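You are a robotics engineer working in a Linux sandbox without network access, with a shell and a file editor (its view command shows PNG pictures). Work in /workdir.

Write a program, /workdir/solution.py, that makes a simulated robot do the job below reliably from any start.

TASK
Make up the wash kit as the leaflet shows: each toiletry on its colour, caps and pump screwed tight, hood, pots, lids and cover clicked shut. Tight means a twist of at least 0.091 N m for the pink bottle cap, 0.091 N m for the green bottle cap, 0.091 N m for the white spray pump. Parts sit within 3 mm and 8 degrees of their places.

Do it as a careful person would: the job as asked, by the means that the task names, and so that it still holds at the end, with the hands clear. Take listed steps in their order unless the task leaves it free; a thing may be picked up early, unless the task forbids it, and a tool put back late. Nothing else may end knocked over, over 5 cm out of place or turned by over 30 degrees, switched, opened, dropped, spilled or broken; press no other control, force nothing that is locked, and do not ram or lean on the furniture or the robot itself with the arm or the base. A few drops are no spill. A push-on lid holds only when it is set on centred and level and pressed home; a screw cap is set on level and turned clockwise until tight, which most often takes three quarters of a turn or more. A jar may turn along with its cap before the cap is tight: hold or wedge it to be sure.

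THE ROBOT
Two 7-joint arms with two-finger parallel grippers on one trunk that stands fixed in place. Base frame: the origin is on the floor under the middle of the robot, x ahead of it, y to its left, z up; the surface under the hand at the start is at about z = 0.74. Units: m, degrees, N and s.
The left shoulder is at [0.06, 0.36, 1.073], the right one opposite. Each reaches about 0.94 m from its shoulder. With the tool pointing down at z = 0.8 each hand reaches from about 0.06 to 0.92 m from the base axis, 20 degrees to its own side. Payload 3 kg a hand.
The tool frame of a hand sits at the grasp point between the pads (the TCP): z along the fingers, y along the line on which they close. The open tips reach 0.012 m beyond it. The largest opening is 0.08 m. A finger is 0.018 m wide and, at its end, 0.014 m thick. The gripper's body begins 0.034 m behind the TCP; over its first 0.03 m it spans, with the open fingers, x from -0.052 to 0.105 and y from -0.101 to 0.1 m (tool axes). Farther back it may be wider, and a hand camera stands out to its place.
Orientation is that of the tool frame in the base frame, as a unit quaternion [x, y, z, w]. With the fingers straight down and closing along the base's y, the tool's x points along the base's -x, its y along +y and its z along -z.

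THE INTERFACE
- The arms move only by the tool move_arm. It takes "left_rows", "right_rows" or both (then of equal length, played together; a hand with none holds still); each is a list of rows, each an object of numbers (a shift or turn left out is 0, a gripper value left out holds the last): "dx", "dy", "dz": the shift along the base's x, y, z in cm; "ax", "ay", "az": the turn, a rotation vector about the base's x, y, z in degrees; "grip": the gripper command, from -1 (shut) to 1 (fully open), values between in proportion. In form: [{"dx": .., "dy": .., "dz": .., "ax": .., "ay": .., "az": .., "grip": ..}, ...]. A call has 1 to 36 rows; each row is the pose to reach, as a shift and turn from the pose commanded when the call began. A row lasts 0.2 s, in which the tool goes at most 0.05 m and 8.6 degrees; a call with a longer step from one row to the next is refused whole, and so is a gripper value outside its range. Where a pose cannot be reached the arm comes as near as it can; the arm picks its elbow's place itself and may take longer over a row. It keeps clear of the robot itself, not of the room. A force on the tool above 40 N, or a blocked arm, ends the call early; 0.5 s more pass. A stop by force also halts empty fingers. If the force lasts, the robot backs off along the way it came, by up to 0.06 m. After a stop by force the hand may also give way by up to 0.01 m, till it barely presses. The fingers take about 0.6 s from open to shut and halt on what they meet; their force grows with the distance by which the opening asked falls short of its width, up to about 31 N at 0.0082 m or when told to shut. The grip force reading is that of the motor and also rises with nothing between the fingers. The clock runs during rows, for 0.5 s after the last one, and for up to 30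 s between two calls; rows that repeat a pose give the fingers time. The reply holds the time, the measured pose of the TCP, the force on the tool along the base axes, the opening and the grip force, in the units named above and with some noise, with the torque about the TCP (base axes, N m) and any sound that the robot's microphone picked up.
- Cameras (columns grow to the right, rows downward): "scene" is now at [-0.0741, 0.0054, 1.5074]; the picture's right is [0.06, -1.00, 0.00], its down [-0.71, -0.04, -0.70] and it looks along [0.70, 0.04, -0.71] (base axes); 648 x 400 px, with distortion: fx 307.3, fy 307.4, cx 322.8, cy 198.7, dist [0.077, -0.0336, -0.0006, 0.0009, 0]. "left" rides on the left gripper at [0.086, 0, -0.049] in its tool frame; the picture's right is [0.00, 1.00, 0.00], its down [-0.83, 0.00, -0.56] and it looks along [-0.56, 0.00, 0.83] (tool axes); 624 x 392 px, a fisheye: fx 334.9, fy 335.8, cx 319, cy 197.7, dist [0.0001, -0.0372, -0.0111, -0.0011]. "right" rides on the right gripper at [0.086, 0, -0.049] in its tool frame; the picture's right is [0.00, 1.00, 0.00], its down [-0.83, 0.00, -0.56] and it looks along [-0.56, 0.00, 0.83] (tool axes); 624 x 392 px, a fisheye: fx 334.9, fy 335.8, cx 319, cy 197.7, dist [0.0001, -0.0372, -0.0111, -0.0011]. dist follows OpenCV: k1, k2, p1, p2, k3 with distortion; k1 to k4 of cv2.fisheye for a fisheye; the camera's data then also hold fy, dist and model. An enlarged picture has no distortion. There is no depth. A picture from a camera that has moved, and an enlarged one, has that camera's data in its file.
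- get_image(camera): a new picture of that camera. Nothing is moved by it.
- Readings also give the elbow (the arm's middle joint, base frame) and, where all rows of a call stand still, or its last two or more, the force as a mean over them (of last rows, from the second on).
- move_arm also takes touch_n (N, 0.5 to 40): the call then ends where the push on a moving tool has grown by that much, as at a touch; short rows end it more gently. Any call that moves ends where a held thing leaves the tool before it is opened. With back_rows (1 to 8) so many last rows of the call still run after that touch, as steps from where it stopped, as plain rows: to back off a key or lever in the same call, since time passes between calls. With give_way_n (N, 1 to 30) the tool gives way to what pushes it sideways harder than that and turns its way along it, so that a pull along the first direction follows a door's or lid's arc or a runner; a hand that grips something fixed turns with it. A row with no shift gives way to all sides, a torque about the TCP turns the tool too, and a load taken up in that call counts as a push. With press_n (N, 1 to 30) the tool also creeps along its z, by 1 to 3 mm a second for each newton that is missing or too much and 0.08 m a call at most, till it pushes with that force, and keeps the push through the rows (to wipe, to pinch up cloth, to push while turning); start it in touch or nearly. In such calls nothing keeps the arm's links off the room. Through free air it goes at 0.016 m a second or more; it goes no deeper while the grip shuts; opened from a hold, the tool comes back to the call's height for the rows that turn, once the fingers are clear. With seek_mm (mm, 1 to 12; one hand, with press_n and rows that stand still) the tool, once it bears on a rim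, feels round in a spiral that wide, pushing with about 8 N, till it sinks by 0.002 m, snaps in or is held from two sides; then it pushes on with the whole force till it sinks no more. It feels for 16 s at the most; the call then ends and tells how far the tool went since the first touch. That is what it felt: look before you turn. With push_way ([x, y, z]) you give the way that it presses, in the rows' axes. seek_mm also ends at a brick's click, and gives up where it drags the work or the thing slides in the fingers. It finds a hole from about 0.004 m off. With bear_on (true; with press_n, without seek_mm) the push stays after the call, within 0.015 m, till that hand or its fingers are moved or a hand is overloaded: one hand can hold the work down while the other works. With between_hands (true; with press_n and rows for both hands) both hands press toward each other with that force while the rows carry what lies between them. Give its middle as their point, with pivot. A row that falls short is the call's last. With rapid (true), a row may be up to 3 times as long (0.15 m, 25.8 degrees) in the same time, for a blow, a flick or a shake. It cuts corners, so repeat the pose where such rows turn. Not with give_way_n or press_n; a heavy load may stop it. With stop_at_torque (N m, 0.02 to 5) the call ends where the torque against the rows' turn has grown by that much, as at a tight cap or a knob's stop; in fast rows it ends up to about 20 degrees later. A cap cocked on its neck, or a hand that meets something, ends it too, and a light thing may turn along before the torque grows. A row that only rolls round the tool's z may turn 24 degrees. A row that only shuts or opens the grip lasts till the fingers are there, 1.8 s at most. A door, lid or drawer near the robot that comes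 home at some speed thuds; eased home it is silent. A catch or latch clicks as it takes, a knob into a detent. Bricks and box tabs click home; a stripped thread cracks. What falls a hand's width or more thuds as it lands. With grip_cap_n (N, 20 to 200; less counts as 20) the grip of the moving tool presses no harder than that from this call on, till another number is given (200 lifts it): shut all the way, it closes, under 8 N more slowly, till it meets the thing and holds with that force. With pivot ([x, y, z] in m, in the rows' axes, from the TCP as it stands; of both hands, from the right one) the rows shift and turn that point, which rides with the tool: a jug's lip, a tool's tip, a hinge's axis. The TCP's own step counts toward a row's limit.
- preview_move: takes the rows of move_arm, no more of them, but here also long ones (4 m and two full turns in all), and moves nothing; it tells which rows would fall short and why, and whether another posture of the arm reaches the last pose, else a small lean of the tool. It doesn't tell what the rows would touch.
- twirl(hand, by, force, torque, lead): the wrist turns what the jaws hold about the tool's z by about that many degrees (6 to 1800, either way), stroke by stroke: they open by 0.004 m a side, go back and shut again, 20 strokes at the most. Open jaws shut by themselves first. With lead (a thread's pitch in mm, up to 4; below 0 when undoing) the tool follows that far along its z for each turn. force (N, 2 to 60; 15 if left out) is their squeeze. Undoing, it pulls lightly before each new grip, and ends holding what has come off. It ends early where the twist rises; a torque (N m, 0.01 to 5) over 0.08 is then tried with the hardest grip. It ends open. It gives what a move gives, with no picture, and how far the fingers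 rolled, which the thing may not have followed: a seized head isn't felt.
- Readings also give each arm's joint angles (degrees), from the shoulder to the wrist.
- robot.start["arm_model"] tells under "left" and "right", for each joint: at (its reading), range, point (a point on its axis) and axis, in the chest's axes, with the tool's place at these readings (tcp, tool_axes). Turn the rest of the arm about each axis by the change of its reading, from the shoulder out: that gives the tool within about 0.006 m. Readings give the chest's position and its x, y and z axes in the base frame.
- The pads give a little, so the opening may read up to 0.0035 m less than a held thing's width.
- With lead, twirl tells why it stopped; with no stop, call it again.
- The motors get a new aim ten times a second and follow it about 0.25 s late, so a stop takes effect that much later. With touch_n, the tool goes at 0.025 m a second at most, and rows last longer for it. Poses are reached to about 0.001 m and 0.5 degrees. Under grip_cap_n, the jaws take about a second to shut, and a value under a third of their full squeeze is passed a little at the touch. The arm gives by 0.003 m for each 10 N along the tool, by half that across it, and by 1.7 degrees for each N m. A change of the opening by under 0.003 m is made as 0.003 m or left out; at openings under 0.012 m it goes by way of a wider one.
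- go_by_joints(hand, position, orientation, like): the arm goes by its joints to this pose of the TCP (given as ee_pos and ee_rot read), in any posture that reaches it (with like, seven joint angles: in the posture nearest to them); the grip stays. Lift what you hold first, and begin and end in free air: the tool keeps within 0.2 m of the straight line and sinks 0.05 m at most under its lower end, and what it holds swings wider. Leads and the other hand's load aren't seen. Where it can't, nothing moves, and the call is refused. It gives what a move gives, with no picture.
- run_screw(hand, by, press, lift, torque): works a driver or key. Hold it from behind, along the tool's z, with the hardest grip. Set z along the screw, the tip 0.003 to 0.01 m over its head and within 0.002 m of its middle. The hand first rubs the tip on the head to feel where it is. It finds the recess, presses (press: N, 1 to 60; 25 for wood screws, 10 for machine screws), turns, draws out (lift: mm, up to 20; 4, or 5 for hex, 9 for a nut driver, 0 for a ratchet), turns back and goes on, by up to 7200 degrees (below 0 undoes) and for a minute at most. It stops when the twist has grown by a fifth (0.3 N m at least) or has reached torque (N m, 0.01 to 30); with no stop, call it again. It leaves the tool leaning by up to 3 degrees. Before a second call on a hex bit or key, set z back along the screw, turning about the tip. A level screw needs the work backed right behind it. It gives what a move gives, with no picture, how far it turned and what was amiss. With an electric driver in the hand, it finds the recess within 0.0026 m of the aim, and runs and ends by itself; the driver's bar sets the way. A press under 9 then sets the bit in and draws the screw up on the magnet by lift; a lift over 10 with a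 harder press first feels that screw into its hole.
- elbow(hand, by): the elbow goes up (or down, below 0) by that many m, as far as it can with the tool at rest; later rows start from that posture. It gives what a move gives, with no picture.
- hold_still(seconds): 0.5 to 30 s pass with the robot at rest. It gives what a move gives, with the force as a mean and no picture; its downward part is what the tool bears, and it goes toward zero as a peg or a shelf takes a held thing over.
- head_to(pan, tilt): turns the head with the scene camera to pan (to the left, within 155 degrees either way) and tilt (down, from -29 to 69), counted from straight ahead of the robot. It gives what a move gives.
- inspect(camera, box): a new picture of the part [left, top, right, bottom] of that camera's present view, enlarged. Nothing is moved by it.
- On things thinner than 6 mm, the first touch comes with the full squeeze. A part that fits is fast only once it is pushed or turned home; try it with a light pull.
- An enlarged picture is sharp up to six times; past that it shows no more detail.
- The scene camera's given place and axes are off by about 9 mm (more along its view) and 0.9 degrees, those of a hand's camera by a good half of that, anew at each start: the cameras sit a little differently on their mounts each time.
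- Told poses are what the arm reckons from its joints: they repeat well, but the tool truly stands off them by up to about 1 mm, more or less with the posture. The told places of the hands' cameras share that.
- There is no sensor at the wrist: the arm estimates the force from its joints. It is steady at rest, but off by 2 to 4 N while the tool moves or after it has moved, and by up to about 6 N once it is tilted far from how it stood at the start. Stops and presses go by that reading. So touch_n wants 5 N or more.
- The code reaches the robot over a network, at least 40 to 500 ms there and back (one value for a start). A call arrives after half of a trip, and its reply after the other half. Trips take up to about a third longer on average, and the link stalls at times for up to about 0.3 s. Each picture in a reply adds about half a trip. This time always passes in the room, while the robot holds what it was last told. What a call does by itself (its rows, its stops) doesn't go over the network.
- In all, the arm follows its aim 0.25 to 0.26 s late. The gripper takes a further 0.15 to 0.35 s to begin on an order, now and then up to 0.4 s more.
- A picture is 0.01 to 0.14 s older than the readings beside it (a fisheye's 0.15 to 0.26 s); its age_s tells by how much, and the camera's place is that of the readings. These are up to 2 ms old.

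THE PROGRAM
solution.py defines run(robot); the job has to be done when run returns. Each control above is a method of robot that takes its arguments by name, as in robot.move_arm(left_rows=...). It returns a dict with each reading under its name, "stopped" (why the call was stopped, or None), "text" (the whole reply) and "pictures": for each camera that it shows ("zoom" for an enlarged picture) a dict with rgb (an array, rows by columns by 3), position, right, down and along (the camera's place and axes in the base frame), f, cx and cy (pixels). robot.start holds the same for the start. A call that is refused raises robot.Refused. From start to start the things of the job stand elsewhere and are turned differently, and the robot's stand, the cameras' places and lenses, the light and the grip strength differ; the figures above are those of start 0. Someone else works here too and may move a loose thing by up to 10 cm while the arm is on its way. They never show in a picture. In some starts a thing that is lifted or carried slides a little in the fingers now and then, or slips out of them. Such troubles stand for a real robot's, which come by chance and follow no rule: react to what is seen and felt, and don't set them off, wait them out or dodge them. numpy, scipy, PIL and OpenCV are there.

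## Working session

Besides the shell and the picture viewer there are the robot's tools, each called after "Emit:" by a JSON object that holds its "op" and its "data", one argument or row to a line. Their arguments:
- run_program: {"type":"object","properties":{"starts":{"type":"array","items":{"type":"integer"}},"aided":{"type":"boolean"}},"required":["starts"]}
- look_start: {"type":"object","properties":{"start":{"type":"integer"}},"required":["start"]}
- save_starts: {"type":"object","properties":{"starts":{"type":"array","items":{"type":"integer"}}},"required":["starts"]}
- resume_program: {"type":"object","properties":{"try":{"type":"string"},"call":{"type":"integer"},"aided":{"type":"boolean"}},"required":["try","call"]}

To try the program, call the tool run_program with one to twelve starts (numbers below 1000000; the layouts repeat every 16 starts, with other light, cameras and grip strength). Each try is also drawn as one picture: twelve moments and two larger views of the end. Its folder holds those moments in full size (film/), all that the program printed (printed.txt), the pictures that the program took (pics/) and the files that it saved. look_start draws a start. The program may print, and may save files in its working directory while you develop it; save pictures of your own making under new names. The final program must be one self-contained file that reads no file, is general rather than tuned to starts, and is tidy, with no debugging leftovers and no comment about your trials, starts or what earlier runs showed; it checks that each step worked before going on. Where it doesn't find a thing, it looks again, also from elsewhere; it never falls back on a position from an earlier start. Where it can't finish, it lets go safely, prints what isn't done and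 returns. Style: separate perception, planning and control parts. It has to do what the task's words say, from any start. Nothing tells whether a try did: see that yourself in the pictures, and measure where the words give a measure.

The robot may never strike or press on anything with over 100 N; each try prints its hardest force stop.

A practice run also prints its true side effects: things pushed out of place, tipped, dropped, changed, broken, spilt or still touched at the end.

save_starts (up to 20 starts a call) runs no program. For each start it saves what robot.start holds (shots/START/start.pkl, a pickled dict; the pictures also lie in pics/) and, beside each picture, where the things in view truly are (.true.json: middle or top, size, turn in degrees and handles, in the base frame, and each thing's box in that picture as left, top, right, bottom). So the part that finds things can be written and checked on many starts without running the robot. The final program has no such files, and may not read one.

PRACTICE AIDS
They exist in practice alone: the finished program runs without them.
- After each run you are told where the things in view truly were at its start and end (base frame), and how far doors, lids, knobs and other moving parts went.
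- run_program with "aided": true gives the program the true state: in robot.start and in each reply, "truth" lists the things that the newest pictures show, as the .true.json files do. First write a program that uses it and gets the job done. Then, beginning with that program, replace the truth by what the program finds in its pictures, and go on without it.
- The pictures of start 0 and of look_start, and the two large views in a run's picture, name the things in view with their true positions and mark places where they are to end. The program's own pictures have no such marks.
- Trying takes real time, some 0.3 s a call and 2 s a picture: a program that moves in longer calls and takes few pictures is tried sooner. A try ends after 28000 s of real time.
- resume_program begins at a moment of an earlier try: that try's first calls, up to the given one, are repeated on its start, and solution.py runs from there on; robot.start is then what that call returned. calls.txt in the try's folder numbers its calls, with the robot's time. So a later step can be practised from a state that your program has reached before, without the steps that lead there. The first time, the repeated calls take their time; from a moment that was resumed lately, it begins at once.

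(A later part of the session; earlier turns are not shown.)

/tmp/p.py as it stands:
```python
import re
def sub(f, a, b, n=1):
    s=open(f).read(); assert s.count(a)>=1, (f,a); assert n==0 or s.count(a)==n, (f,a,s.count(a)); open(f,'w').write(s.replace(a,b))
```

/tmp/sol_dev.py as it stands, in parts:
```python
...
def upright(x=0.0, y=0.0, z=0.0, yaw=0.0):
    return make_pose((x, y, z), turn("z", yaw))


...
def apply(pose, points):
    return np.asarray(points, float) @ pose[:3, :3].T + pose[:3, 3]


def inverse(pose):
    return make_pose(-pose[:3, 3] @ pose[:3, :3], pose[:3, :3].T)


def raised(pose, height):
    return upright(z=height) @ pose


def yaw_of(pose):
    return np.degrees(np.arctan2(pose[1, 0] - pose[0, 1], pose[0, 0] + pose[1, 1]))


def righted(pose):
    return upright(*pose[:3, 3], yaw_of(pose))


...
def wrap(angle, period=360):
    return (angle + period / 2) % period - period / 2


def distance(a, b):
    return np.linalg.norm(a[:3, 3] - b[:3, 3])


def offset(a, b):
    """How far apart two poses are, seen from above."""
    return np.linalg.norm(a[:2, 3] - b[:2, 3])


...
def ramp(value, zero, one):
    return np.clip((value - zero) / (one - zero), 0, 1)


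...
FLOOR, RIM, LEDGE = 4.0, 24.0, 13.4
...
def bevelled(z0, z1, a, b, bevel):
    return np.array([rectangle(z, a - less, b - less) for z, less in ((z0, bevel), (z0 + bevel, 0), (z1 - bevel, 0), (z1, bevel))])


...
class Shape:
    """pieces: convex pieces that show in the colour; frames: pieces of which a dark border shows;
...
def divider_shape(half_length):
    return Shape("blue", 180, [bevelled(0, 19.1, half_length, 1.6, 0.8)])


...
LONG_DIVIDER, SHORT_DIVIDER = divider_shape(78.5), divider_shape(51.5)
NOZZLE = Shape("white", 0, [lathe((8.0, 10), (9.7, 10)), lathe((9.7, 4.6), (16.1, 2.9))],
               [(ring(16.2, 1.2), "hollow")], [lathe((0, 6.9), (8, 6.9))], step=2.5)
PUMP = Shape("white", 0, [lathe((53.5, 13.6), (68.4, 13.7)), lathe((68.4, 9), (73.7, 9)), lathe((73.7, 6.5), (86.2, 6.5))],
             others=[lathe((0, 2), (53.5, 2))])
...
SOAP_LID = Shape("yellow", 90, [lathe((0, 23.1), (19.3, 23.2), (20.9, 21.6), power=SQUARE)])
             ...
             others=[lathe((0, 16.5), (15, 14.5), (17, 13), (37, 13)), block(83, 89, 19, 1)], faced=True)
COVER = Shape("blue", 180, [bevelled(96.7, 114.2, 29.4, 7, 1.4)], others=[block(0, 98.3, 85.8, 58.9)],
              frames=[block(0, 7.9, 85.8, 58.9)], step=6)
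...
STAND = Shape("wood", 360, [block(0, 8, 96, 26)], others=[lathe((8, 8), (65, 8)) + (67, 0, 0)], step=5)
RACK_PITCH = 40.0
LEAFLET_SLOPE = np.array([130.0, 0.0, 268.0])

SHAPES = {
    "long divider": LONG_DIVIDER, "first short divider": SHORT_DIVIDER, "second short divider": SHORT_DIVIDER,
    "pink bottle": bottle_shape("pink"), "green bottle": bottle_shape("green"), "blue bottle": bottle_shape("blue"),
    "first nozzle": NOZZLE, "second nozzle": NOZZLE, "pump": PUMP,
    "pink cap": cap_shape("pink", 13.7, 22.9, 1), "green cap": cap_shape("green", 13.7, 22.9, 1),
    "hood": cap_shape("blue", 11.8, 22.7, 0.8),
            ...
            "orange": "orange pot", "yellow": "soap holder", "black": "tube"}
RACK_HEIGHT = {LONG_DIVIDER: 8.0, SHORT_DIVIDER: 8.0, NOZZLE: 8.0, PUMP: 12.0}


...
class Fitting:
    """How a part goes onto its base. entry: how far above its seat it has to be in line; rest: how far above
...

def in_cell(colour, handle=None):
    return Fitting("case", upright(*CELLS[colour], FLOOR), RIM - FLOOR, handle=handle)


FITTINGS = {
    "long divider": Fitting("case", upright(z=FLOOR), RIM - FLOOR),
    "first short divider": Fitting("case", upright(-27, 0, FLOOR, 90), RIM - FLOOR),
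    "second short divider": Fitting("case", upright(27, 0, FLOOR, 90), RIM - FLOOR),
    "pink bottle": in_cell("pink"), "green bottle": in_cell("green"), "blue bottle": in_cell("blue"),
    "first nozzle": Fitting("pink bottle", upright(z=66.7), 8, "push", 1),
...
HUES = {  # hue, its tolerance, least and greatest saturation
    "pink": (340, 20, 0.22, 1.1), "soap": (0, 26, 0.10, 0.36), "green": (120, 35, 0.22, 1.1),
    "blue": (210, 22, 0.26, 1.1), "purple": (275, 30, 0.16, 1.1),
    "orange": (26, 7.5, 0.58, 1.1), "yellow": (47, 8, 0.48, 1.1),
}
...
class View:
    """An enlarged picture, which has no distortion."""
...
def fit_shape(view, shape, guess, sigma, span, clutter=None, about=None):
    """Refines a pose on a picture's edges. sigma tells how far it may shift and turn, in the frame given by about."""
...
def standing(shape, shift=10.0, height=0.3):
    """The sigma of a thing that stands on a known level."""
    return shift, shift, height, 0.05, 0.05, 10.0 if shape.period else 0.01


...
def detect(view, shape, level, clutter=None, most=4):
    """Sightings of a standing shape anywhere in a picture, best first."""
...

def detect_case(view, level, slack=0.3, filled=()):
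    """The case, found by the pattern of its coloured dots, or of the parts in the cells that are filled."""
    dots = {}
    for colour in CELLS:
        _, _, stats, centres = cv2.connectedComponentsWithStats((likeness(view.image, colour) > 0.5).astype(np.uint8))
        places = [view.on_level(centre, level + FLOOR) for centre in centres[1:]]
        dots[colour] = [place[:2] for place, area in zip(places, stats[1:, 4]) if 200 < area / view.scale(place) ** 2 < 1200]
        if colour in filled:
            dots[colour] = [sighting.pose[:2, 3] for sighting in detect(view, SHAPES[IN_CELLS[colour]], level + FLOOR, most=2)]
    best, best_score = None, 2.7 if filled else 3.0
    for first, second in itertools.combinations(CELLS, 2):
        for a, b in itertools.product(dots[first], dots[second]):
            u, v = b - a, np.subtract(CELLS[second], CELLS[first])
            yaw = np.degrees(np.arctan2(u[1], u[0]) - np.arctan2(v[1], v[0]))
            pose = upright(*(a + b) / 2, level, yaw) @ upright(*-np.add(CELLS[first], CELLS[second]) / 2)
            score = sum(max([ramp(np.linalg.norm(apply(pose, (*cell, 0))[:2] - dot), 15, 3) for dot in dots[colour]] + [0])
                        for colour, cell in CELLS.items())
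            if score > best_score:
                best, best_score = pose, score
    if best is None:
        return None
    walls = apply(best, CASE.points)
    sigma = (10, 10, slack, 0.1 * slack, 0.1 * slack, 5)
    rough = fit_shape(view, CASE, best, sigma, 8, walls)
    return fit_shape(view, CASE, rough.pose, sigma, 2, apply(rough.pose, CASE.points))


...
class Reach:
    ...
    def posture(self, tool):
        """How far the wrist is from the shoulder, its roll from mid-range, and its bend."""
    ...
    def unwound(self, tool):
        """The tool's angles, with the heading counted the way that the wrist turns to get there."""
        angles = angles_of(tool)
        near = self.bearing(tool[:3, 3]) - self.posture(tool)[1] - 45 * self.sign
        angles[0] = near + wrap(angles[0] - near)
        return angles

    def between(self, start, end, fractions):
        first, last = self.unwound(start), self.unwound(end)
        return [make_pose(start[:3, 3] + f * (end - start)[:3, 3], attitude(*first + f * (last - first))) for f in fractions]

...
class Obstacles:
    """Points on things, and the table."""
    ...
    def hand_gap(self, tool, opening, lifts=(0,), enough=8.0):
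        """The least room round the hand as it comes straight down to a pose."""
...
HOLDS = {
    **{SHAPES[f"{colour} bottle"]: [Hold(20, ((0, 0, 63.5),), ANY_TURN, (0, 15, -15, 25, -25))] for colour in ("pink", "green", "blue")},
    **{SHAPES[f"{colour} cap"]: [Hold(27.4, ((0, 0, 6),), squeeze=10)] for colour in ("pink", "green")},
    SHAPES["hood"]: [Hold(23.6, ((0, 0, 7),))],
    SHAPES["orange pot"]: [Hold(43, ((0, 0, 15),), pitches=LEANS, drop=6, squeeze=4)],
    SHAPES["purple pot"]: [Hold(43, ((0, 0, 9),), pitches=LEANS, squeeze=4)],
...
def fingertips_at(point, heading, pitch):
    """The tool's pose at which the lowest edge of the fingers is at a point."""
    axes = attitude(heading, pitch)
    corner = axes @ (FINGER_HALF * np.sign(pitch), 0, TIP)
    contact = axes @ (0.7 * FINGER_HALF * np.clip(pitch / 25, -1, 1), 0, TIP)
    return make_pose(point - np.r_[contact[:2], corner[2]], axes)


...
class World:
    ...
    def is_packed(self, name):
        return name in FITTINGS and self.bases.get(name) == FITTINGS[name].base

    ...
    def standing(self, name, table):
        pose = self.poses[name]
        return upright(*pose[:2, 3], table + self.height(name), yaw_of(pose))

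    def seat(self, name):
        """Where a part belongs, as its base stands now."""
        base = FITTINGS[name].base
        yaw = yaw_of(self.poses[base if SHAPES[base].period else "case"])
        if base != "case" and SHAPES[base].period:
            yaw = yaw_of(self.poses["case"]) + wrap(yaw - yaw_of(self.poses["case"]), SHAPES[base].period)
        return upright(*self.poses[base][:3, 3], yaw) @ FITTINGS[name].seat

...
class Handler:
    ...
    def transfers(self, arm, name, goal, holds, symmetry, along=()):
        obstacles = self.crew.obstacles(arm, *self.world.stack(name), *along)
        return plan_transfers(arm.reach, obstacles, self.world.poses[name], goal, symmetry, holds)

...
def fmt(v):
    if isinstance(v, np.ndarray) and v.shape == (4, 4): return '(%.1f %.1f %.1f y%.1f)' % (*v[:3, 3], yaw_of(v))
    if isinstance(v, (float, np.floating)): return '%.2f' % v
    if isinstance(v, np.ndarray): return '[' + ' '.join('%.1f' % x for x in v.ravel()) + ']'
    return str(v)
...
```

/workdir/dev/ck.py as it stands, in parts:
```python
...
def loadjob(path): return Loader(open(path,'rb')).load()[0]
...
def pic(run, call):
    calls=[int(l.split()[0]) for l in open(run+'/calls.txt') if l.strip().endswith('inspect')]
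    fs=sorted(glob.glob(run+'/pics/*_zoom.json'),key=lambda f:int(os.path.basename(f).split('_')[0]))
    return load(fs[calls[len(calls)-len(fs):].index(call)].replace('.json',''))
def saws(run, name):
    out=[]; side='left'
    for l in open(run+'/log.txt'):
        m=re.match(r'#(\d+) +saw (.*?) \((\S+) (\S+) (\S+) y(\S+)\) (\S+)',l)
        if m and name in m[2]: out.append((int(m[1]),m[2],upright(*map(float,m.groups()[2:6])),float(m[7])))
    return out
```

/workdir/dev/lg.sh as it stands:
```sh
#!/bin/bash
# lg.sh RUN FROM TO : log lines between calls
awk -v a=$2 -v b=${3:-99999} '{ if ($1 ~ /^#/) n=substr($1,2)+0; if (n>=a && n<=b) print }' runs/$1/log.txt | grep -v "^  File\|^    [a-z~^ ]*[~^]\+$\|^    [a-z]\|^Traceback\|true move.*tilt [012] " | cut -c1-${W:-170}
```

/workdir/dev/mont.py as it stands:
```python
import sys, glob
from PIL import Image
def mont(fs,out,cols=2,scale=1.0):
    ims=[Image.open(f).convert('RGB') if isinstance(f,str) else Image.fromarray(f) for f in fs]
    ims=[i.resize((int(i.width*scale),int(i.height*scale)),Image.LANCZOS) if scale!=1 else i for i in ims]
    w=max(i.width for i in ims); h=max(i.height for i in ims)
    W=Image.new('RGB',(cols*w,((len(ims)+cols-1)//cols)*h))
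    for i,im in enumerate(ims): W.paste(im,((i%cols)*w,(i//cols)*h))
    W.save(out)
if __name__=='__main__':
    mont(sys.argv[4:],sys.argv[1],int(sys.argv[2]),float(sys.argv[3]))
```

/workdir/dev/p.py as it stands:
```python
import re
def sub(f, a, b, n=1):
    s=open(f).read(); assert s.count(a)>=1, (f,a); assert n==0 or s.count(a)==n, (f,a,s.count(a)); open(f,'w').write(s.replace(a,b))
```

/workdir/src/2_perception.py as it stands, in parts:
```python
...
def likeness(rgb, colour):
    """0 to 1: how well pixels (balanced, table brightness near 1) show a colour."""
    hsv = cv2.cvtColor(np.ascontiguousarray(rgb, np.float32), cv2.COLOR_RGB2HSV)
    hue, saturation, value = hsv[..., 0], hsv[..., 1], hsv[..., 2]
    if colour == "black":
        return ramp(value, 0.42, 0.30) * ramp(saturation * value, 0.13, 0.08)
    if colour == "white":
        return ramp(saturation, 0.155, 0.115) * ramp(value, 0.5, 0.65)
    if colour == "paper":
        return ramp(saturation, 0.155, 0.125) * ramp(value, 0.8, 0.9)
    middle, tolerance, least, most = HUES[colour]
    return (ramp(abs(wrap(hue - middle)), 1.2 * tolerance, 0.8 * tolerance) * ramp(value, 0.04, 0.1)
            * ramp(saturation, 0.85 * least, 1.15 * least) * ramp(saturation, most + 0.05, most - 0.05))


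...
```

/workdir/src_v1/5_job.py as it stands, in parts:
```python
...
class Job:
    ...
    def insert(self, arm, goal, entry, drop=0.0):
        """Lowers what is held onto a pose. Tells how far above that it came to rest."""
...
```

```bash
cd /workdir; W=140 dev/lg.sh 035_start4 140 265; grep -l "#82   SLID" runs/035_start*/log.txt; grep -l "#349   SLID" runs/035_start*/log.txt
```

```text
#140   took second short divider error [-0.6 0.5 -1.0] 31.20 | w3.6 f[-0.9 0.0 -0.3] 
== step 4 done; resume ck05 at call 142; t 270 cpu 0
#144   saw case (670.3 0.3 738.6 y-90.2) 1.00 moved [0.1 -0.0 0.0] -0.06 ERR [-0.7 -0.7] -0
#146   saw second short divider (771.3 337.7 746.4 y-97.9) 0.88 moved [0.6 0.9 -0.2] -0.11 ERR [0.3 -0.3] 0
#147   plan second short divider left 0.64 take [-97.9 -0.0 0.0] put [-0.2 -0.0 0.0] at [-20.0 0.0 21.0] drop 0.00
#149   saw second short divider (770.4 337.6 746.6 y-97.9) 0.99 moved [-0.9 -0.1 0.0] 0.03 ERR [-0.6 -0.4] 0
#152   took second short divider error [-0.0 -0.0 0.1] 31.30 | w3.2 f[-1.2 0.4 -0.2] 
#153   in hand second short divider 0.67 [0.1 -0.2 0.0] [0.0 0.0 -0.1]
#155   carried second short divider 0.49 [0.4 0.2 3.1] [-0.0 4.1 -0.2]
#155   SLID
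#156   saw case (670.3 0.6 738.7 y-90.1) 1.00 moved [0.0 0.3 0.1] 0.07 ERR [-0.7 -0.4] -0
#157   over [-0.1 -0.0 0.0] [-0.1 0.1 -0.0]
#158   lowered [0.9 0.1 11.9] [-0.2 -0.2 0.1] | w3.2 f[-1.2 0.3 -0.2] touch
#159   urged [0.3 -0.2 4.8] | w3.3 f[-3.4 1.7 4.9] 
#161   over [-0.1 0.2 0.1] [0.2 -0.1 -0.0]
#162   lowered [0.6 0.3 4.7] [0.1 -0.4 -0.0] | w3.3 f[-1.0 0.9 -0.8] touch
#163   urged [0.6 -0.2 3.7] | w3.3 f[-3.1 1.9 8.2] 
#167   over [0.2 0.1 -0.3] [-0.1 -0.0 -0.0]
#168   lowered [0.6 0.1 3.9] [-0.1 -0.2 -0.0] | w3.3 f[-1.1 0.2 -0.9] touch
#169   urged [0.9 -0.2 3.8] | w3.3 f[-2.8 1.1 8.5] 
#173   over [0.3 -0.1 -0.3] [-0.2 -0.0 -0.1]
#174   lowered [0.6 -0.0 3.8] [-0.3 -0.1 -0.0] | w3.3 f[-1.6 1.1 -0.4] touch
#175   urged [0.7 -0.3 3.7] | w3.3 f[-3.4 1.6 10.1] 
#182   over [-0.2 -0.5 0.2] [0.1 0.1 -0.1]
#183   lowered [0.8 0.3 13.5] [-0.0 -0.2 0.1] | w3.3 f[-1.0 0.7 -0.1] touch
#184   urged [0.4 0.1 13.3] | w3.3 f[-1.0 2.5 8.8] 
#186   over [0.0 0.2 0.6] [0.0 0.2 0.1]
#187   lowered [0.3 -0.1 4.5] [-0.1 -0.1 0.2] | w3.3 f[-0.3 0.6 0.4] touch
#188   urged [0.5 -0.2 4.3] | w3.3 f[-1.5 0.9 8.6] 
#189 TROUBLE the second short divider does not go in | w3.3 f[-0.6 1.1 -0.6] 
#198   saw case (666.7 -0.3 738.3 y-91.5) 1.00 moved [-3.6 -0.9 -0.2] -1.32 ERR [-1.3 -0.3] -0
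#200   saw second short divider (769.8 334.9 746.2 y-97.6) 0.89 moved [-0.6 -2.7 -0.3] 0.22 ERR [-0.2 -1.1] 0
#201   plan second short divider left 0.63 take [-97.6 -0.0 0.0] put [-1.5 -0.0 0.0] at [-20.0 0.0 21.0] drop 0.00
#203   saw second short divider (768.8 335.1 746.6 y-97.6) 0.98 moved [-1.0 0.2 0.0] 0.04 ERR [-1.2 -0.9] 0
#206   took second short divider error [0.1 0.5 -0.5] 30.90 | w3.2 f[-1.7 0.6 0.2] 
#207   in hand second short divider 0.77 [0.1 -0.2 0.0] [-0.0 0.0 0.1]
      TRUE SLIDE second short divider [-1.4 1.4 0.7] tilt 0
#209   carried second short divider 0.54 [0.7 0.1 5.1] [-0.0 6.4 -0.4]
#209   SLID
#210   saw case (666.9 -0.4 738.7 y-91.4) 1.00 moved [0.2 -0.1 0.1] 0.09 ERR [-1.1 -0.4] -0
#214   over [0.3 0.1 0.0] [0.0 0.3 0.1]
#215   lowered [0.5 -0.0 2.5] [-0.1 -0.6 0.4] | w3.2 f[-0.5 1.1 0.3] touch
#216   urged [0.4 -0.0 2.5] | w3.2 f[-0.7 0.3 8.2] 
#219   over [-0.0 0.1 -0.5] [-0.1 -0.1 -0.2]
#220   lowered [0.6 0.1 2.6] [-0.2 -0.3 -0.1] | w3.2 f[-0.7 0.7 0.8] touch
#221   urged [0.5 -0.2 2.6] | w3.2 f[-1.7 1.5 9.3] 
#224   over [0.3 -0.1 0.2] [-0.2 -0.2 -0.1]
#225   lowered [0.9 -0.0 3.0] [-0.0 -0.3 -0.1] | w3.2 f[-0.1 0.8 0.0] touch
#226   urged [0.2 -0.4 2.7] | w3.2 f[-2.4 1.1 8.2] 
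#228   over [-0.1 -0.2 -0.6] [0.2 -0.1 -0.1]
#229   lowered [0.3 -0.1 2.5] [0.3 -0.2 -0.0] | w3.2 f[-1.2 1.6 0.6] touch
#230   urged [0.3 -0.2 2.4] | w3.2 f[-0.7 0.9 8.3] 
#232   over [-0.2 -0.1 -0.1] [0.0 0.3 0.1]
#233   lowered [-0.2 -0.1 2.8] [-0.1 -0.2 -0.1] | w3.2 f[-1.3 0.7 -0.1] touch
#234   urged [0.0 -0.4 2.7] | w3.2 f[-2.5 2.2 8.6] 
#238   over [-0.0 0.2 0.0] [-0.2 0.0 -0.1]
#239   lowered [0.9 -0.3 12.7] [-0.3 -0.1 -0.1] | w3.2 f[-0.8 1.0 -0.5] touch
#240   urged [0.9 -0.4 12.5] | w3.2 f[-3.6 2.2 9.3] 
#241 TROUBLE the second short divider does not go in | w3.2 f[-0.9 1.3 -1.3] 
#246   saw case (664.3 -0.4 738.8 y-92.6) 1.00 moved [-2.7 -0.1 0.3] -1.21 ERR [-0.7 -0.4] -1
#248   saw second short divider (768.8 332.3 746.2 y-97.6) 0.87 moved [0.0 -2.8 -0.3] -0.03 ERR [-0.2 -0.7] 0
#249   plan second short divider left 0.63 take [-97.6 -0.0 0.0] put [-2.6 -0.0 0.0] at [-20.0 0.0 21.0] drop 0.00
#251   saw second short divider (768.3 332.3 746.6 y-97.6) 0.94 moved [-0.5 0.0 0.1] 0.06 ERR [-0.7 -0.7] 0
#254   took second short divider error [-0.1 0.8 -0.2] 30.80 | w3.2 f[-0.4 0.2 0.6] 
#255   in hand second short divider 0.75 [0.4 -0.2 0.0] [0.0 0.0 0.2]
      TRUE SLIDE second short divider [-1.4 0.6 0.5] tilt 1
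#257   carried second short divider 0.83 [0.6 0.0 3.7] [0.0 5.2 -0.1]
#257   SLID
#258   saw case (664.3 -0.4 738.7 y-92.5) 1.00 moved [0.1 0.0 0.1] 0.07 ERR [-0.7 -0.4] -1
#259   over [-0.0 -0.0 0.3] [0.1 0.1 0.1]
#260   lowered [0.2 -0.1 1.0] [-0.0 0.1 0.0] | w3.2 f[-0.2 0.9 0.8] touch
#263   saw case (664.4 -0.6 738.4 y-92.4) 1.00 moved [0.1 -0.2 -0.1] 0.08 ERR [-0.6 -0.6] -0
#263   saw second short divider (664.9 -28.2 742.5 y-2.2) 0.96 moved [1.6 -0.6 -0.0] 0.22 ERR [-0.1 -1.2] -0
#263   CHECK second short divider [1.7 -0.5] 0.22
== step 5 done; resume ck06 at call 263; t 484 cpu 3
#265   saw case (664.4 -0.4 738.5 y-92.4) 1.00 moved [0.0 0.2 -0.1] 0.01 ERR [-0.6 -0.4] -0
runs/035_start10/log.txt
runs/035_start4/log.txt
```

```bash
cd /workdir; python3 dev/mont.py pics/m.png 3 0.7 runs/035_start4/fit0153.jpg runs/035_start4/fit0155.jpg runs/035_start4/fit0209.jpg runs/035_start10/fit0082.jpg runs/035_start4/fit0347.jpg runs/035_start4/fit0349.jpg; ls runs/035_start4/fit034*
```

```text
runs/035_start4/fit0340.jpg
runs/035_start4/fit0343.jpg
runs/035_start4/fit0347.jpg
runs/035_start4/fit0349.jpg
```

View /workdir/pics/m.png

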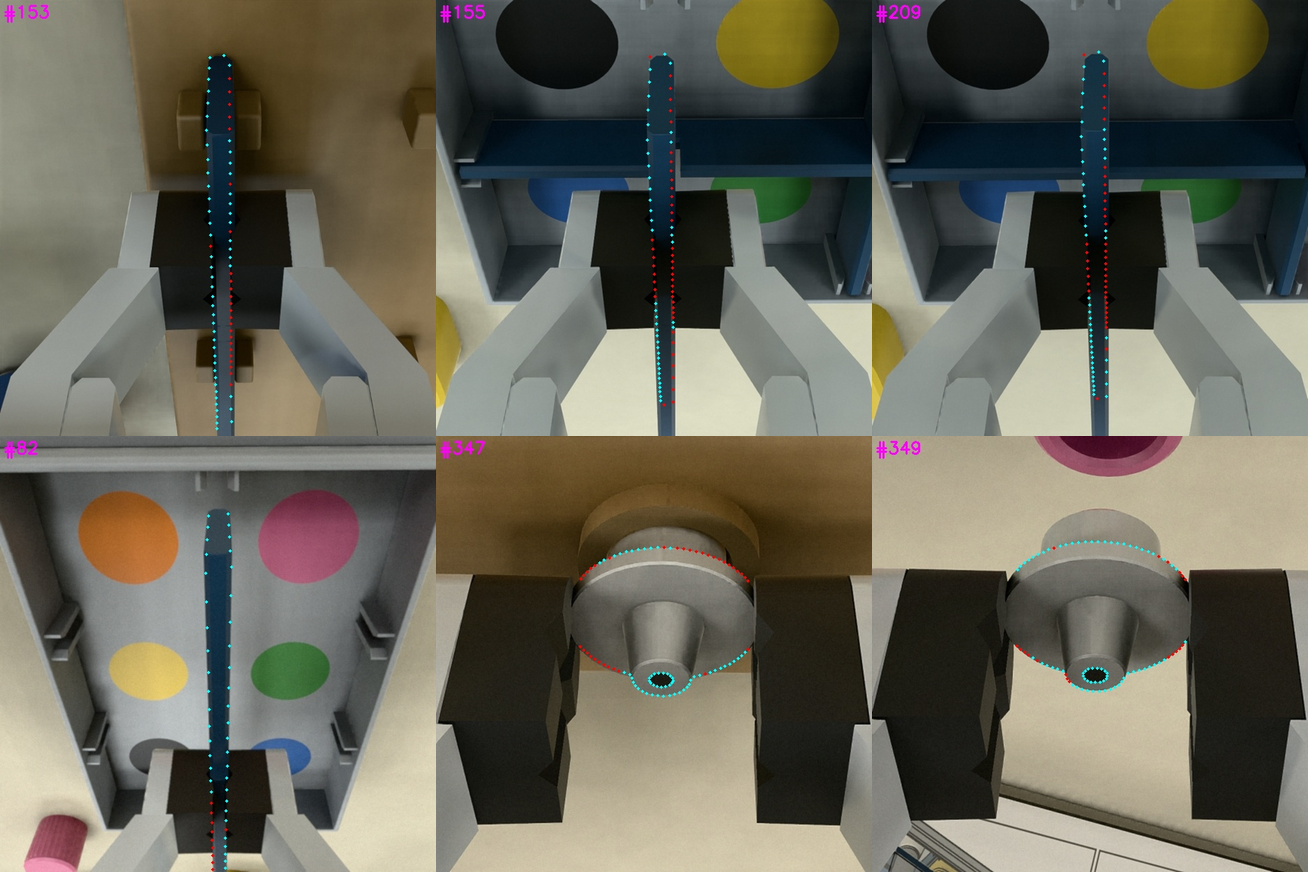

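```bash
cd /workdir; cat > /tmp/a.py <<'E'
import sys; sys.path.insert(0,'/workdir/dev')
from ck import *
for s in (4,5):
    job=loadjob('runs/035_start%d/ck20.pkl'%s); w=job.world; arm=job.crew.right
    c=w.poses['case']
    for n in ('soap holder','orange pot','tube','green bottle'): print(n, fmt(inverse(c)@w.poses[n]))
    goal=raised(w.seat('soap lid'),6.2)
    for pitch in (15,20,25,30,35):
      for back in (16,18,20,22,24):
        g=fingertips_at(np.array([back,0,6.5]),0,-pitch)
        best=None
        for spin in (0,90,180,270):
            tool=goal@upright(yaw=spin)@g
            gaps={n:Obstacles(apply(w.poses[n],SHAPES[n].points),0).hand_gap(tool,45.5,(0,6,12,25)) for n in w.poses if w.is_packed(n) and n not in ('soap','soap holder') or n=='case'}
            m=min(gaps.values())
            if best is None or m>best[0]: best=(m,spin,{k:round(v,1) for k,v in gaps.items() if v<3})
        print(pitch,back,best[2])
E
python3 /tmp/a.py 2>&1 | sed 's/np.float64//g'
```

```text
soap holder (-0.3 -25.5 4.4 y-0.9)
orange pot (-56.7 -24.2 4.0 y-0.0)
tube (54.0 -27.2 4.1 y1.1)
green bottle (0.0 26.8 4.0 y-1.0)
15 16 {'tube': (0.8), 'purple pot': (-0.6)}
15 18 {'tube': (2.4), 'purple pot': (0.3)}
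15 20 {'purple pot': (0.3)}
15 22 {'purple pot': (1.6)}
15 24 {'purple pot': (2.4)}
20 16 {'tube': (1.5), 'purple pot': (-0.8)}
20 18 {'purple pot': (0.4)}
20 20 {'purple pot': (0.4)}
20 22 {'purple pot': (1.7)}
20 24 {'purple pot': (2.4)}
25 16 {'tube': (2.6), 'purple pot': (-0.9)}
25 18 {'purple pot': (0.4)}
25 20 {'purple pot': (0.4)}
25 22 {'purple pot': (1.2)}
25 24 {'purple pot': (2.2)}
30 16 {'purple pot': (-0.3)}
30 18 {'purple pot': (0.4)}
30 20 {'purple pot': (0.4)}
30 22 {'purple pot': (2.1)}
30 24 {'purple pot': (2.4)}
35 16 {'purple pot': (0.4)}
35 18 {'purple pot': (0.4)}
35 20 {'purple pot': (1.7)}
35 22 {'purple pot': (2.4)}
35 24 {}
soap holder (-0.1 -26.3 4.6 y-5.2)
orange pot (-56.6 -24.4 4.1 y0.0)
tube (55.6 -27.1 4.1 y1.5)
green bottle (-0.6 27.4 4.1 y1.6)
15 16 {'purple pot': (-1.3)}
15 18 {'purple pot': (-1.2)}
15 20 {'purple pot': (-0.6)}
15 22 {'purple pot': (-0.1)}
15 24 {'purple pot': (1.0)}
20 16 {'purple pot': (-1.3)}
20 18 {'purple pot': (-0.9)}
20 20 {'purple pot': (-0.2)}
20 22 {'purple pot': (-0.2)}
20 24 {'purple pot': (1.3)}
25 16 {'purple pot': (-1.3)}
25 18 {'purple pot': (-0.9)}
25 20 {'purple pot': (-0.2)}
25 22 {'purple pot': (-0.2)}
25 24 {'purple pot': (0.9)}
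30 16 {'purple pot': (-1.3)}
30 18 {'purple pot': (-0.2)}
30 20 {'purple pot': (-0.2)}
30 22 {'purple pot': (0.2)}
30 24 {'purple pot': (1.3)}
35 16 {'purple pot': (-0.7)}
35 18 {'purple pot': (-0.2)}
35 20 {'purple pot': (-0.1)}
35 22 {'purple pot': (1.3)}
35 24 {'purple pot': (1.5)}
```

```bash
cd /workdir; cat > /tmp/a.py <<'E'
import sys; sys.path.insert(0,'/workdir/dev')
from ck import *
job=loadjob('runs/035_start5/ck20.pkl'); w=job.world
w.put('soap holder',upright(646.0,4.2,742.2,-92.7))
for arm in job.crew.arms:
    for cost,way in job.handler.transfers(arm,'soap lid',w.seat('soap lid'),HOLDS[SOAP_LID],90):
        take, put = (pose @ upright(yaw=spin) @ way.grasp for pose, spin in zip((w.poses['soap lid'], w.seat('soap lid')), way.spins))
        print(arm.side,round(cost,1),'take',fmt(arm.reach.unwound(take)),np.round(arm.reach.posture(take)),np.round(arm.reach.posture(raised(take,100))),'put',fmt(arm.reach.unwound(put)),np.round(arm.reach.posture(put)),np.round(arm.reach.posture(raised(put,100))))
        print([np.round(arm.reach.posture(p)).tolist() for p in arm.reach.between(raised(take,100),raised(put,100),np.linspace(0,1,7))])
E
python3 /tmp/a.py; sed -n 738,750p runs/035_start5/calls.txt; ls runs/035_start5/pics | tail -3; tail -5 runs/035_start5/printed.txt
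```

```text
right 8.8 take [123.5 -25.0 0.0] [643. -32.  43.] [630. -37.  49.] put [177.3 -25.0 0.0] [555. -49.  17.] [530. -63.  22.]
[[630.0, -37.0, 49.0], [608.0, -40.0, 43.0], [587.0, -44.0, 38.0], [570.0, -48.0, 34.0], [554.0, -52.0, 29.0], [541.0, -57.0, 25.0], [530.0, -63.0, 22.0]]
right 10.1 take [123.5 -25.0 0.0] [644. -32.  43.] [630. -37.  49.] put [177.3 -25.0 0.0] [556. -49.  17.] [531. -63.  22.]
[[630.0, -37.0, 49.0], [608.0, -40.0, 43.0], [588.0, -44.0, 38.0], [570.0, -48.0, 34.0], [555.0, -53.0, 29.0], [542.0, -57.0, 26.0], [531.0, -63.0, 22.0]]
right 11.6 take [123.5 -25.0 0.0] [644. -32.  43.] [631. -37.  49.] put [177.3 -25.0 0.0] [556. -49.  17.] [532. -63.  22.]
[[631.0, -37.0, 49.0], [608.0, -41.0, 43.0], [588.0, -44.0, 38.0], [570.0, -48.0, 34.0], [555.0, -53.0, 29.0], [542.0, -58.0, 26.0], [532.0, -63.0, 22.0]]
738 1148.7 s move_arm
739 1148.7 s inspect
740 1153.4 s move_arm
741 1156.9 s move_arm
742 1156.9 s inspect
743 1160.1 s move_arm
744 1160.1 s inspect
745 1160.5 s preview_move
746 1160.5 s preview_move
747 1160.6 s preview_move
748 1164.0 s move_arm
749 1164.1 s inspect
750 1167.2 s move_arm
814_zoom.png
816_zoom.json
816_zoom.png
FAILED step 20 ['soap lid'] <run_path>.Trouble: there is no way to take the soap lid
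```

```bash
cd /workdir; cat > /tmp/e.py <<'E'
import sys; sys.path.insert(0,'/workdir/dev')
from p import sub
f='src/1_parts.py'
sub(f,'''    return Shape("blue", 180, [bevelled(0, 19.1, half_length, 1.6, 0.8)])''','''    return Shape("navy", 180, [bevelled(0, 19.1, half_length, 1.6, 0.8)])''')
sub(f,'COVER = Shape("blue", 180','COVER = Shape("navy", 180')
sub(f,'RACK_PITCH = 40.0\n','')
sub(f,'''RACK_HEIGHT = {LONG_DIVIDER: 8.0, SHORT_DIVIDER: 8.0, NOZZLE: 8.0, PUMP: 12.0}
''','''BOARDS = {  # where the parts that come on a board sit on it
    "rack": {"long divider": upright(0, 40, 8), "first short divider": upright(0, 0, 8), "second short divider": upright(0, -40, 8)},
    "stand": {"first nozzle": upright(-69.3, 0, 8), "second nozzle": upright(-11.2, 0, 8), "pump": upright(67, 0, 12)},
}
''')
sub(f,'''    "long divider": Fitting("case", upright(z=FLOOR), RIM - FLOOR),
    "first short divider": Fitting("case", upright(-27, 0, FLOOR, 90), RIM - FLOOR),
    "second short divider": Fitting("case", upright(27, 0, FLOOR, 90), RIM - FLOOR),
''','''    "long divider": in_slots(0, 0), "first short divider": in_slots(-27, 90), "second short divider": in_slots(27, 90),
''')
sub(f,'''def in_cell(colour, handle=None):''','''def in_slots(x, yaw):
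    return Fitting("case", upright(x, 0, FLOOR, yaw), RIM - FLOOR, rest=4)


def in_cell(colour, handle=None):''')
f='src/2_perception.py'
sub(f,'''    "blue": (210, 22, 0.26, 1.1), "purple"''','''    "blue": (210, 22, 0.26, 1.1), "navy": (212, 26, 0.16, 1.1), "purple"''')
sub(f,'''def detect_case(view''','''def candidates(views, shape, level):
    """Distinct poses on the table, best first, at which any of the views shows a standing shape."""
    places = []
    for sighting in sorted((s for view in views for s in detect(view, shape, level)), key=lambda s: -s.support):
        if sighting.support > 0.5 and 480 < sighting.pose[0, 3] < 1020 and all(distance(sighting.pose, p) > 5 for p in places):
            places.append(righted(sighting.pose))
    return places


def board_candidates(views, slots, level, yaws=()):
    """Poses of a board at which one of the parts in its slots is where a view shows such a part."""
    seen = {SHAPES[name]: level + slot[2, 3] for name, slot in slots.items()}
    seen = {shape: candidates(views, shape, height)[:5] for shape, height in seen.items()}
    pairs = [(slot, pose, SHAPES[name].period) for name, slot in slots.items() for pose in seen[SHAPES[name]]]
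    boards = []
    for slot, pose, period in pairs:
        turns = [yaw_of(pose), yaw_of(pose) + period] if period else [
            bearing_of(other - pose) - bearing_of(other_slot - slot) for other_slot, other, _ in pairs
            if other_slot is not slot and abs(offset(other, pose) - offset(other_slot, slot)) < 5] + list(yaws)
        for board in (upright(*pose[:3, 3], yaw) @ inverse(slot) for yaw in turns):
            if all(distance(board, known) > 5 or abs(wrap(yaw_of(board) - yaw_of(known))) > 5 for known in boards):
                boards.append(board)
    return boards


def detect_case(view''')
sub('src/0_head.py','''def righted(pose):''','''def bearing_of(pose):
    return np.degrees(np.arctan2(pose[1, 3], pose[0, 3]))


def righted(pose):''')
E
python3 /tmp/e.py; cat > /tmp/a.py <<'E'
import sys; sys.path.insert(0,'/workdir/dev')
from ck import *
import sol_dev
for s in range(3,11):
    run='runs/035_start%d'%s
    job=loadjob(run+'/ck01.pkl'); out=[]
    for call,name,pose,sup in saws(run,'divider')[:6]:
        v=View(pic(run,call),job.crew.left.camera); sh=SHAPES[name]; r=[]
        for sat in (.26,.16,.11):
            HUES['navy']=(212,26,sat,1.1)
            r.append(fit_shape(v,sh,pose,standing(sh),5).support)
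        out.append('%d:'%call+'/'.join('%.2f'%x for x in r))
    print(s,*out)
E
python3 /tmp/a.py
```

```text
3 75:0.92/0.92/0.92 77:0.91/0.91/0.91 79:0.91/0.92/0.92 81:0.91/0.92/0.92
4 86:0.88/0.90/0.90 89:1.00/1.00/0.98 98:0.90/0.90/0.90 101:0.88/0.97/1.00 113:0.87/0.89/0.89 117:0.84/0.87/0.87
5 109:0.86/0.87/0.87 112:0.65/1.00/1.00 121:0.90/0.90/0.90 124:0.78/0.91/0.93 140:0.88/0.89/0.89 144:0.85/0.86/0.85
6 79:0.87/0.87/0.87 82:0.59/0.93/0.94 86:0.84/0.85/0.87 89:0.59/0.94/0.94 98:0.55/0.57/0.57 100:0.46/0.46/0.46
7 85:0.90/0.90/0.90 88:0.91/1.00/1.00 97:0.90/0.90/0.90 100:0.90/0.99/0.99 142:0.44/0.47/0.47 144:0.48/0.48/0.49
8
9 73:0.90/0.90/0.90 76:1.00/1.00/0.98 93:0.89/0.90/0.89 97:0.90/0.90/0.90 100:0.83/0.92/0.88 115:0.72/0.84/0.81
10 61:0.88/0.88/0.88 64:0.92/1.00/1.00 73:0.86/0.90/0.90 76:0.88/0.93/0.94 108:0.86/0.88/0.90 112:0.75/0.85/0.86
```

```bash
cd /workdir; python3 dev/mont.py pics/m.png 3 0.7 runs/035_start6/fit0098.jpg runs/035_start6/fit0100.jpg runs/035_start7/fit0142.jpg; W=130 dev/lg.sh 035_start6 96 104
```

```text
#96   saw case (670.0 0.7 738.5 y-89.9) 1.00 moved [0.0 0.7 0.0] 0.09 ERR [0.0 -0.3] 0
#98   saw long divider (840.0 257.3 746.4 y-92.0) 0.52 moved [0.4 0.2 -0.1] 0.08 ERR [-0.0 0.3] -0
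#100   saw long divider (840.0 257.7 746.4 y-91.9) 0.63 moved [0.5 0.6 -0.1] 0.16 ERR [0.0 0.7] 0
#101   plan long divider left 2.43 take [-91.9 -0.0 0.0] put [-89.9 -0.0 0.0] at [0.0 0.0 21.0] drop 0.00
#103   saw long divider (839.6 257.8 746.5 y-91.8) 0.61 moved [-0.5 0.0 0.0] 0.12 ERR [-0.4 0.8] 0
```

View /workdir/pics/m.png

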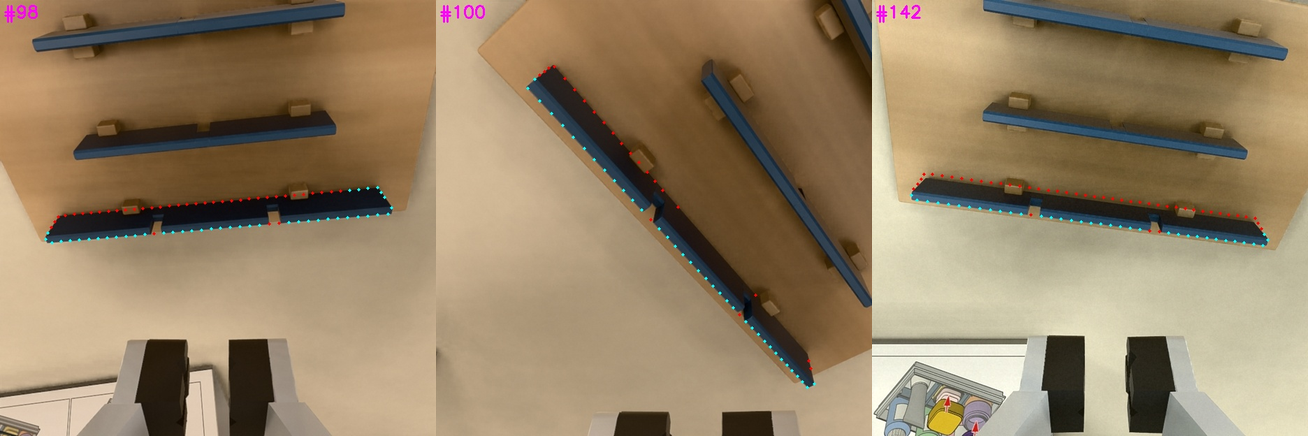

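```bash
cd /workdir; cat > /tmp/e.py <<'E'
import sys; sys.path.insert(0,'/workdir/dev')
from p import sub
f='src/2_perception.py'
sub(f,'''    return (ramp(abs(wrap(hue - middle)), 1.2 * tolerance, 0.8 * tolerance) * ramp(value, 0.04, 0.1)
            * ramp(saturation, 0.85 * least, 1.15 * least) * ramp(saturation, most + 0.05, most - 0.05))
''','''    like = (ramp(abs(wrap(hue - middle)), 1.2 * tolerance, 0.8 * tolerance) * ramp(value, 0.04, 0.1)
            * ramp(saturation, 0.85 * least, 1.15 * least) * ramp(saturation, most + 0.05, most - 0.05))
    return np.maximum(like, ramp(value, 0.32, 0.24) * ramp(saturation * value, 0.1, 0.06)) if colour == "navy" else like
''')
E
python3 /tmp/e.py; cat > /tmp/a.py <<'E'
import sys; sys.path.insert(0,'/workdir/dev')
from ck import *
for s in range(3,11):
    run='runs/035_start%d'%s
    job=loadjob(run+'/ck01.pkl'); out=[]
    for call,name,pose,sup in saws(run,'divider')[:9]:
        v=View(pic(run,call),job.crew.left.camera); sh=SHAPES[name]
        out.append('%d:%.2f>%.2f'%(call,sup,fit_shape(v,sh,pose,standing(sh),5).support))
    print(s,*out)
E
python3 /tmp/a.py
```

```text
3 75:0.91>0.92 77:0.90>0.91 79:0.90>0.93 81:0.91>0.92
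4 86:0.89>0.91 89:0.98>0.73 98:0.90>0.91 101:0.88>0.92 113:0.91>0.93 117:0.84>0.90 120:0.99>0.83 132:1.00>0.88 134:0.88>0.92
5 109:0.87>0.91 112:0.68>1.00 121:0.90>0.91 124:0.83>0.91 140:0.87>0.91 144:0.85>0.90 147:0.71>0.99 160:0.96>0.88 162:0.76>0.81
6 79:0.87>0.90 82:0.53>0.99 86:0.84>0.91 89:0.58>1.00 98:0.52>0.91 100:0.63>0.67 103:0.61>0.98 117:0.88>0.90 121:0.74>0.90
7 85:0.90>0.91 88:0.90>1.00 97:0.90>0.91 100:0.90>0.99 142:0.44>0.49 144:0.52>0.49 146:0.48>0.49
8
9 73:0.90>0.91 76:1.00>1.00 93:0.93>0.92 97:0.90>0.91 100:0.90>0.92 115:0.94>0.81 119:0.88>0.91 123:0.88>0.91 127:0.88>0.91
10 61:0.88>0.91 64:0.95>0.87 73:0.84>0.91 76:0.91>0.93 108:0.91>0.93 112:0.74>0.89 115:0.99>0.99 129:0.99>0.73 131:0.83>0.90
```

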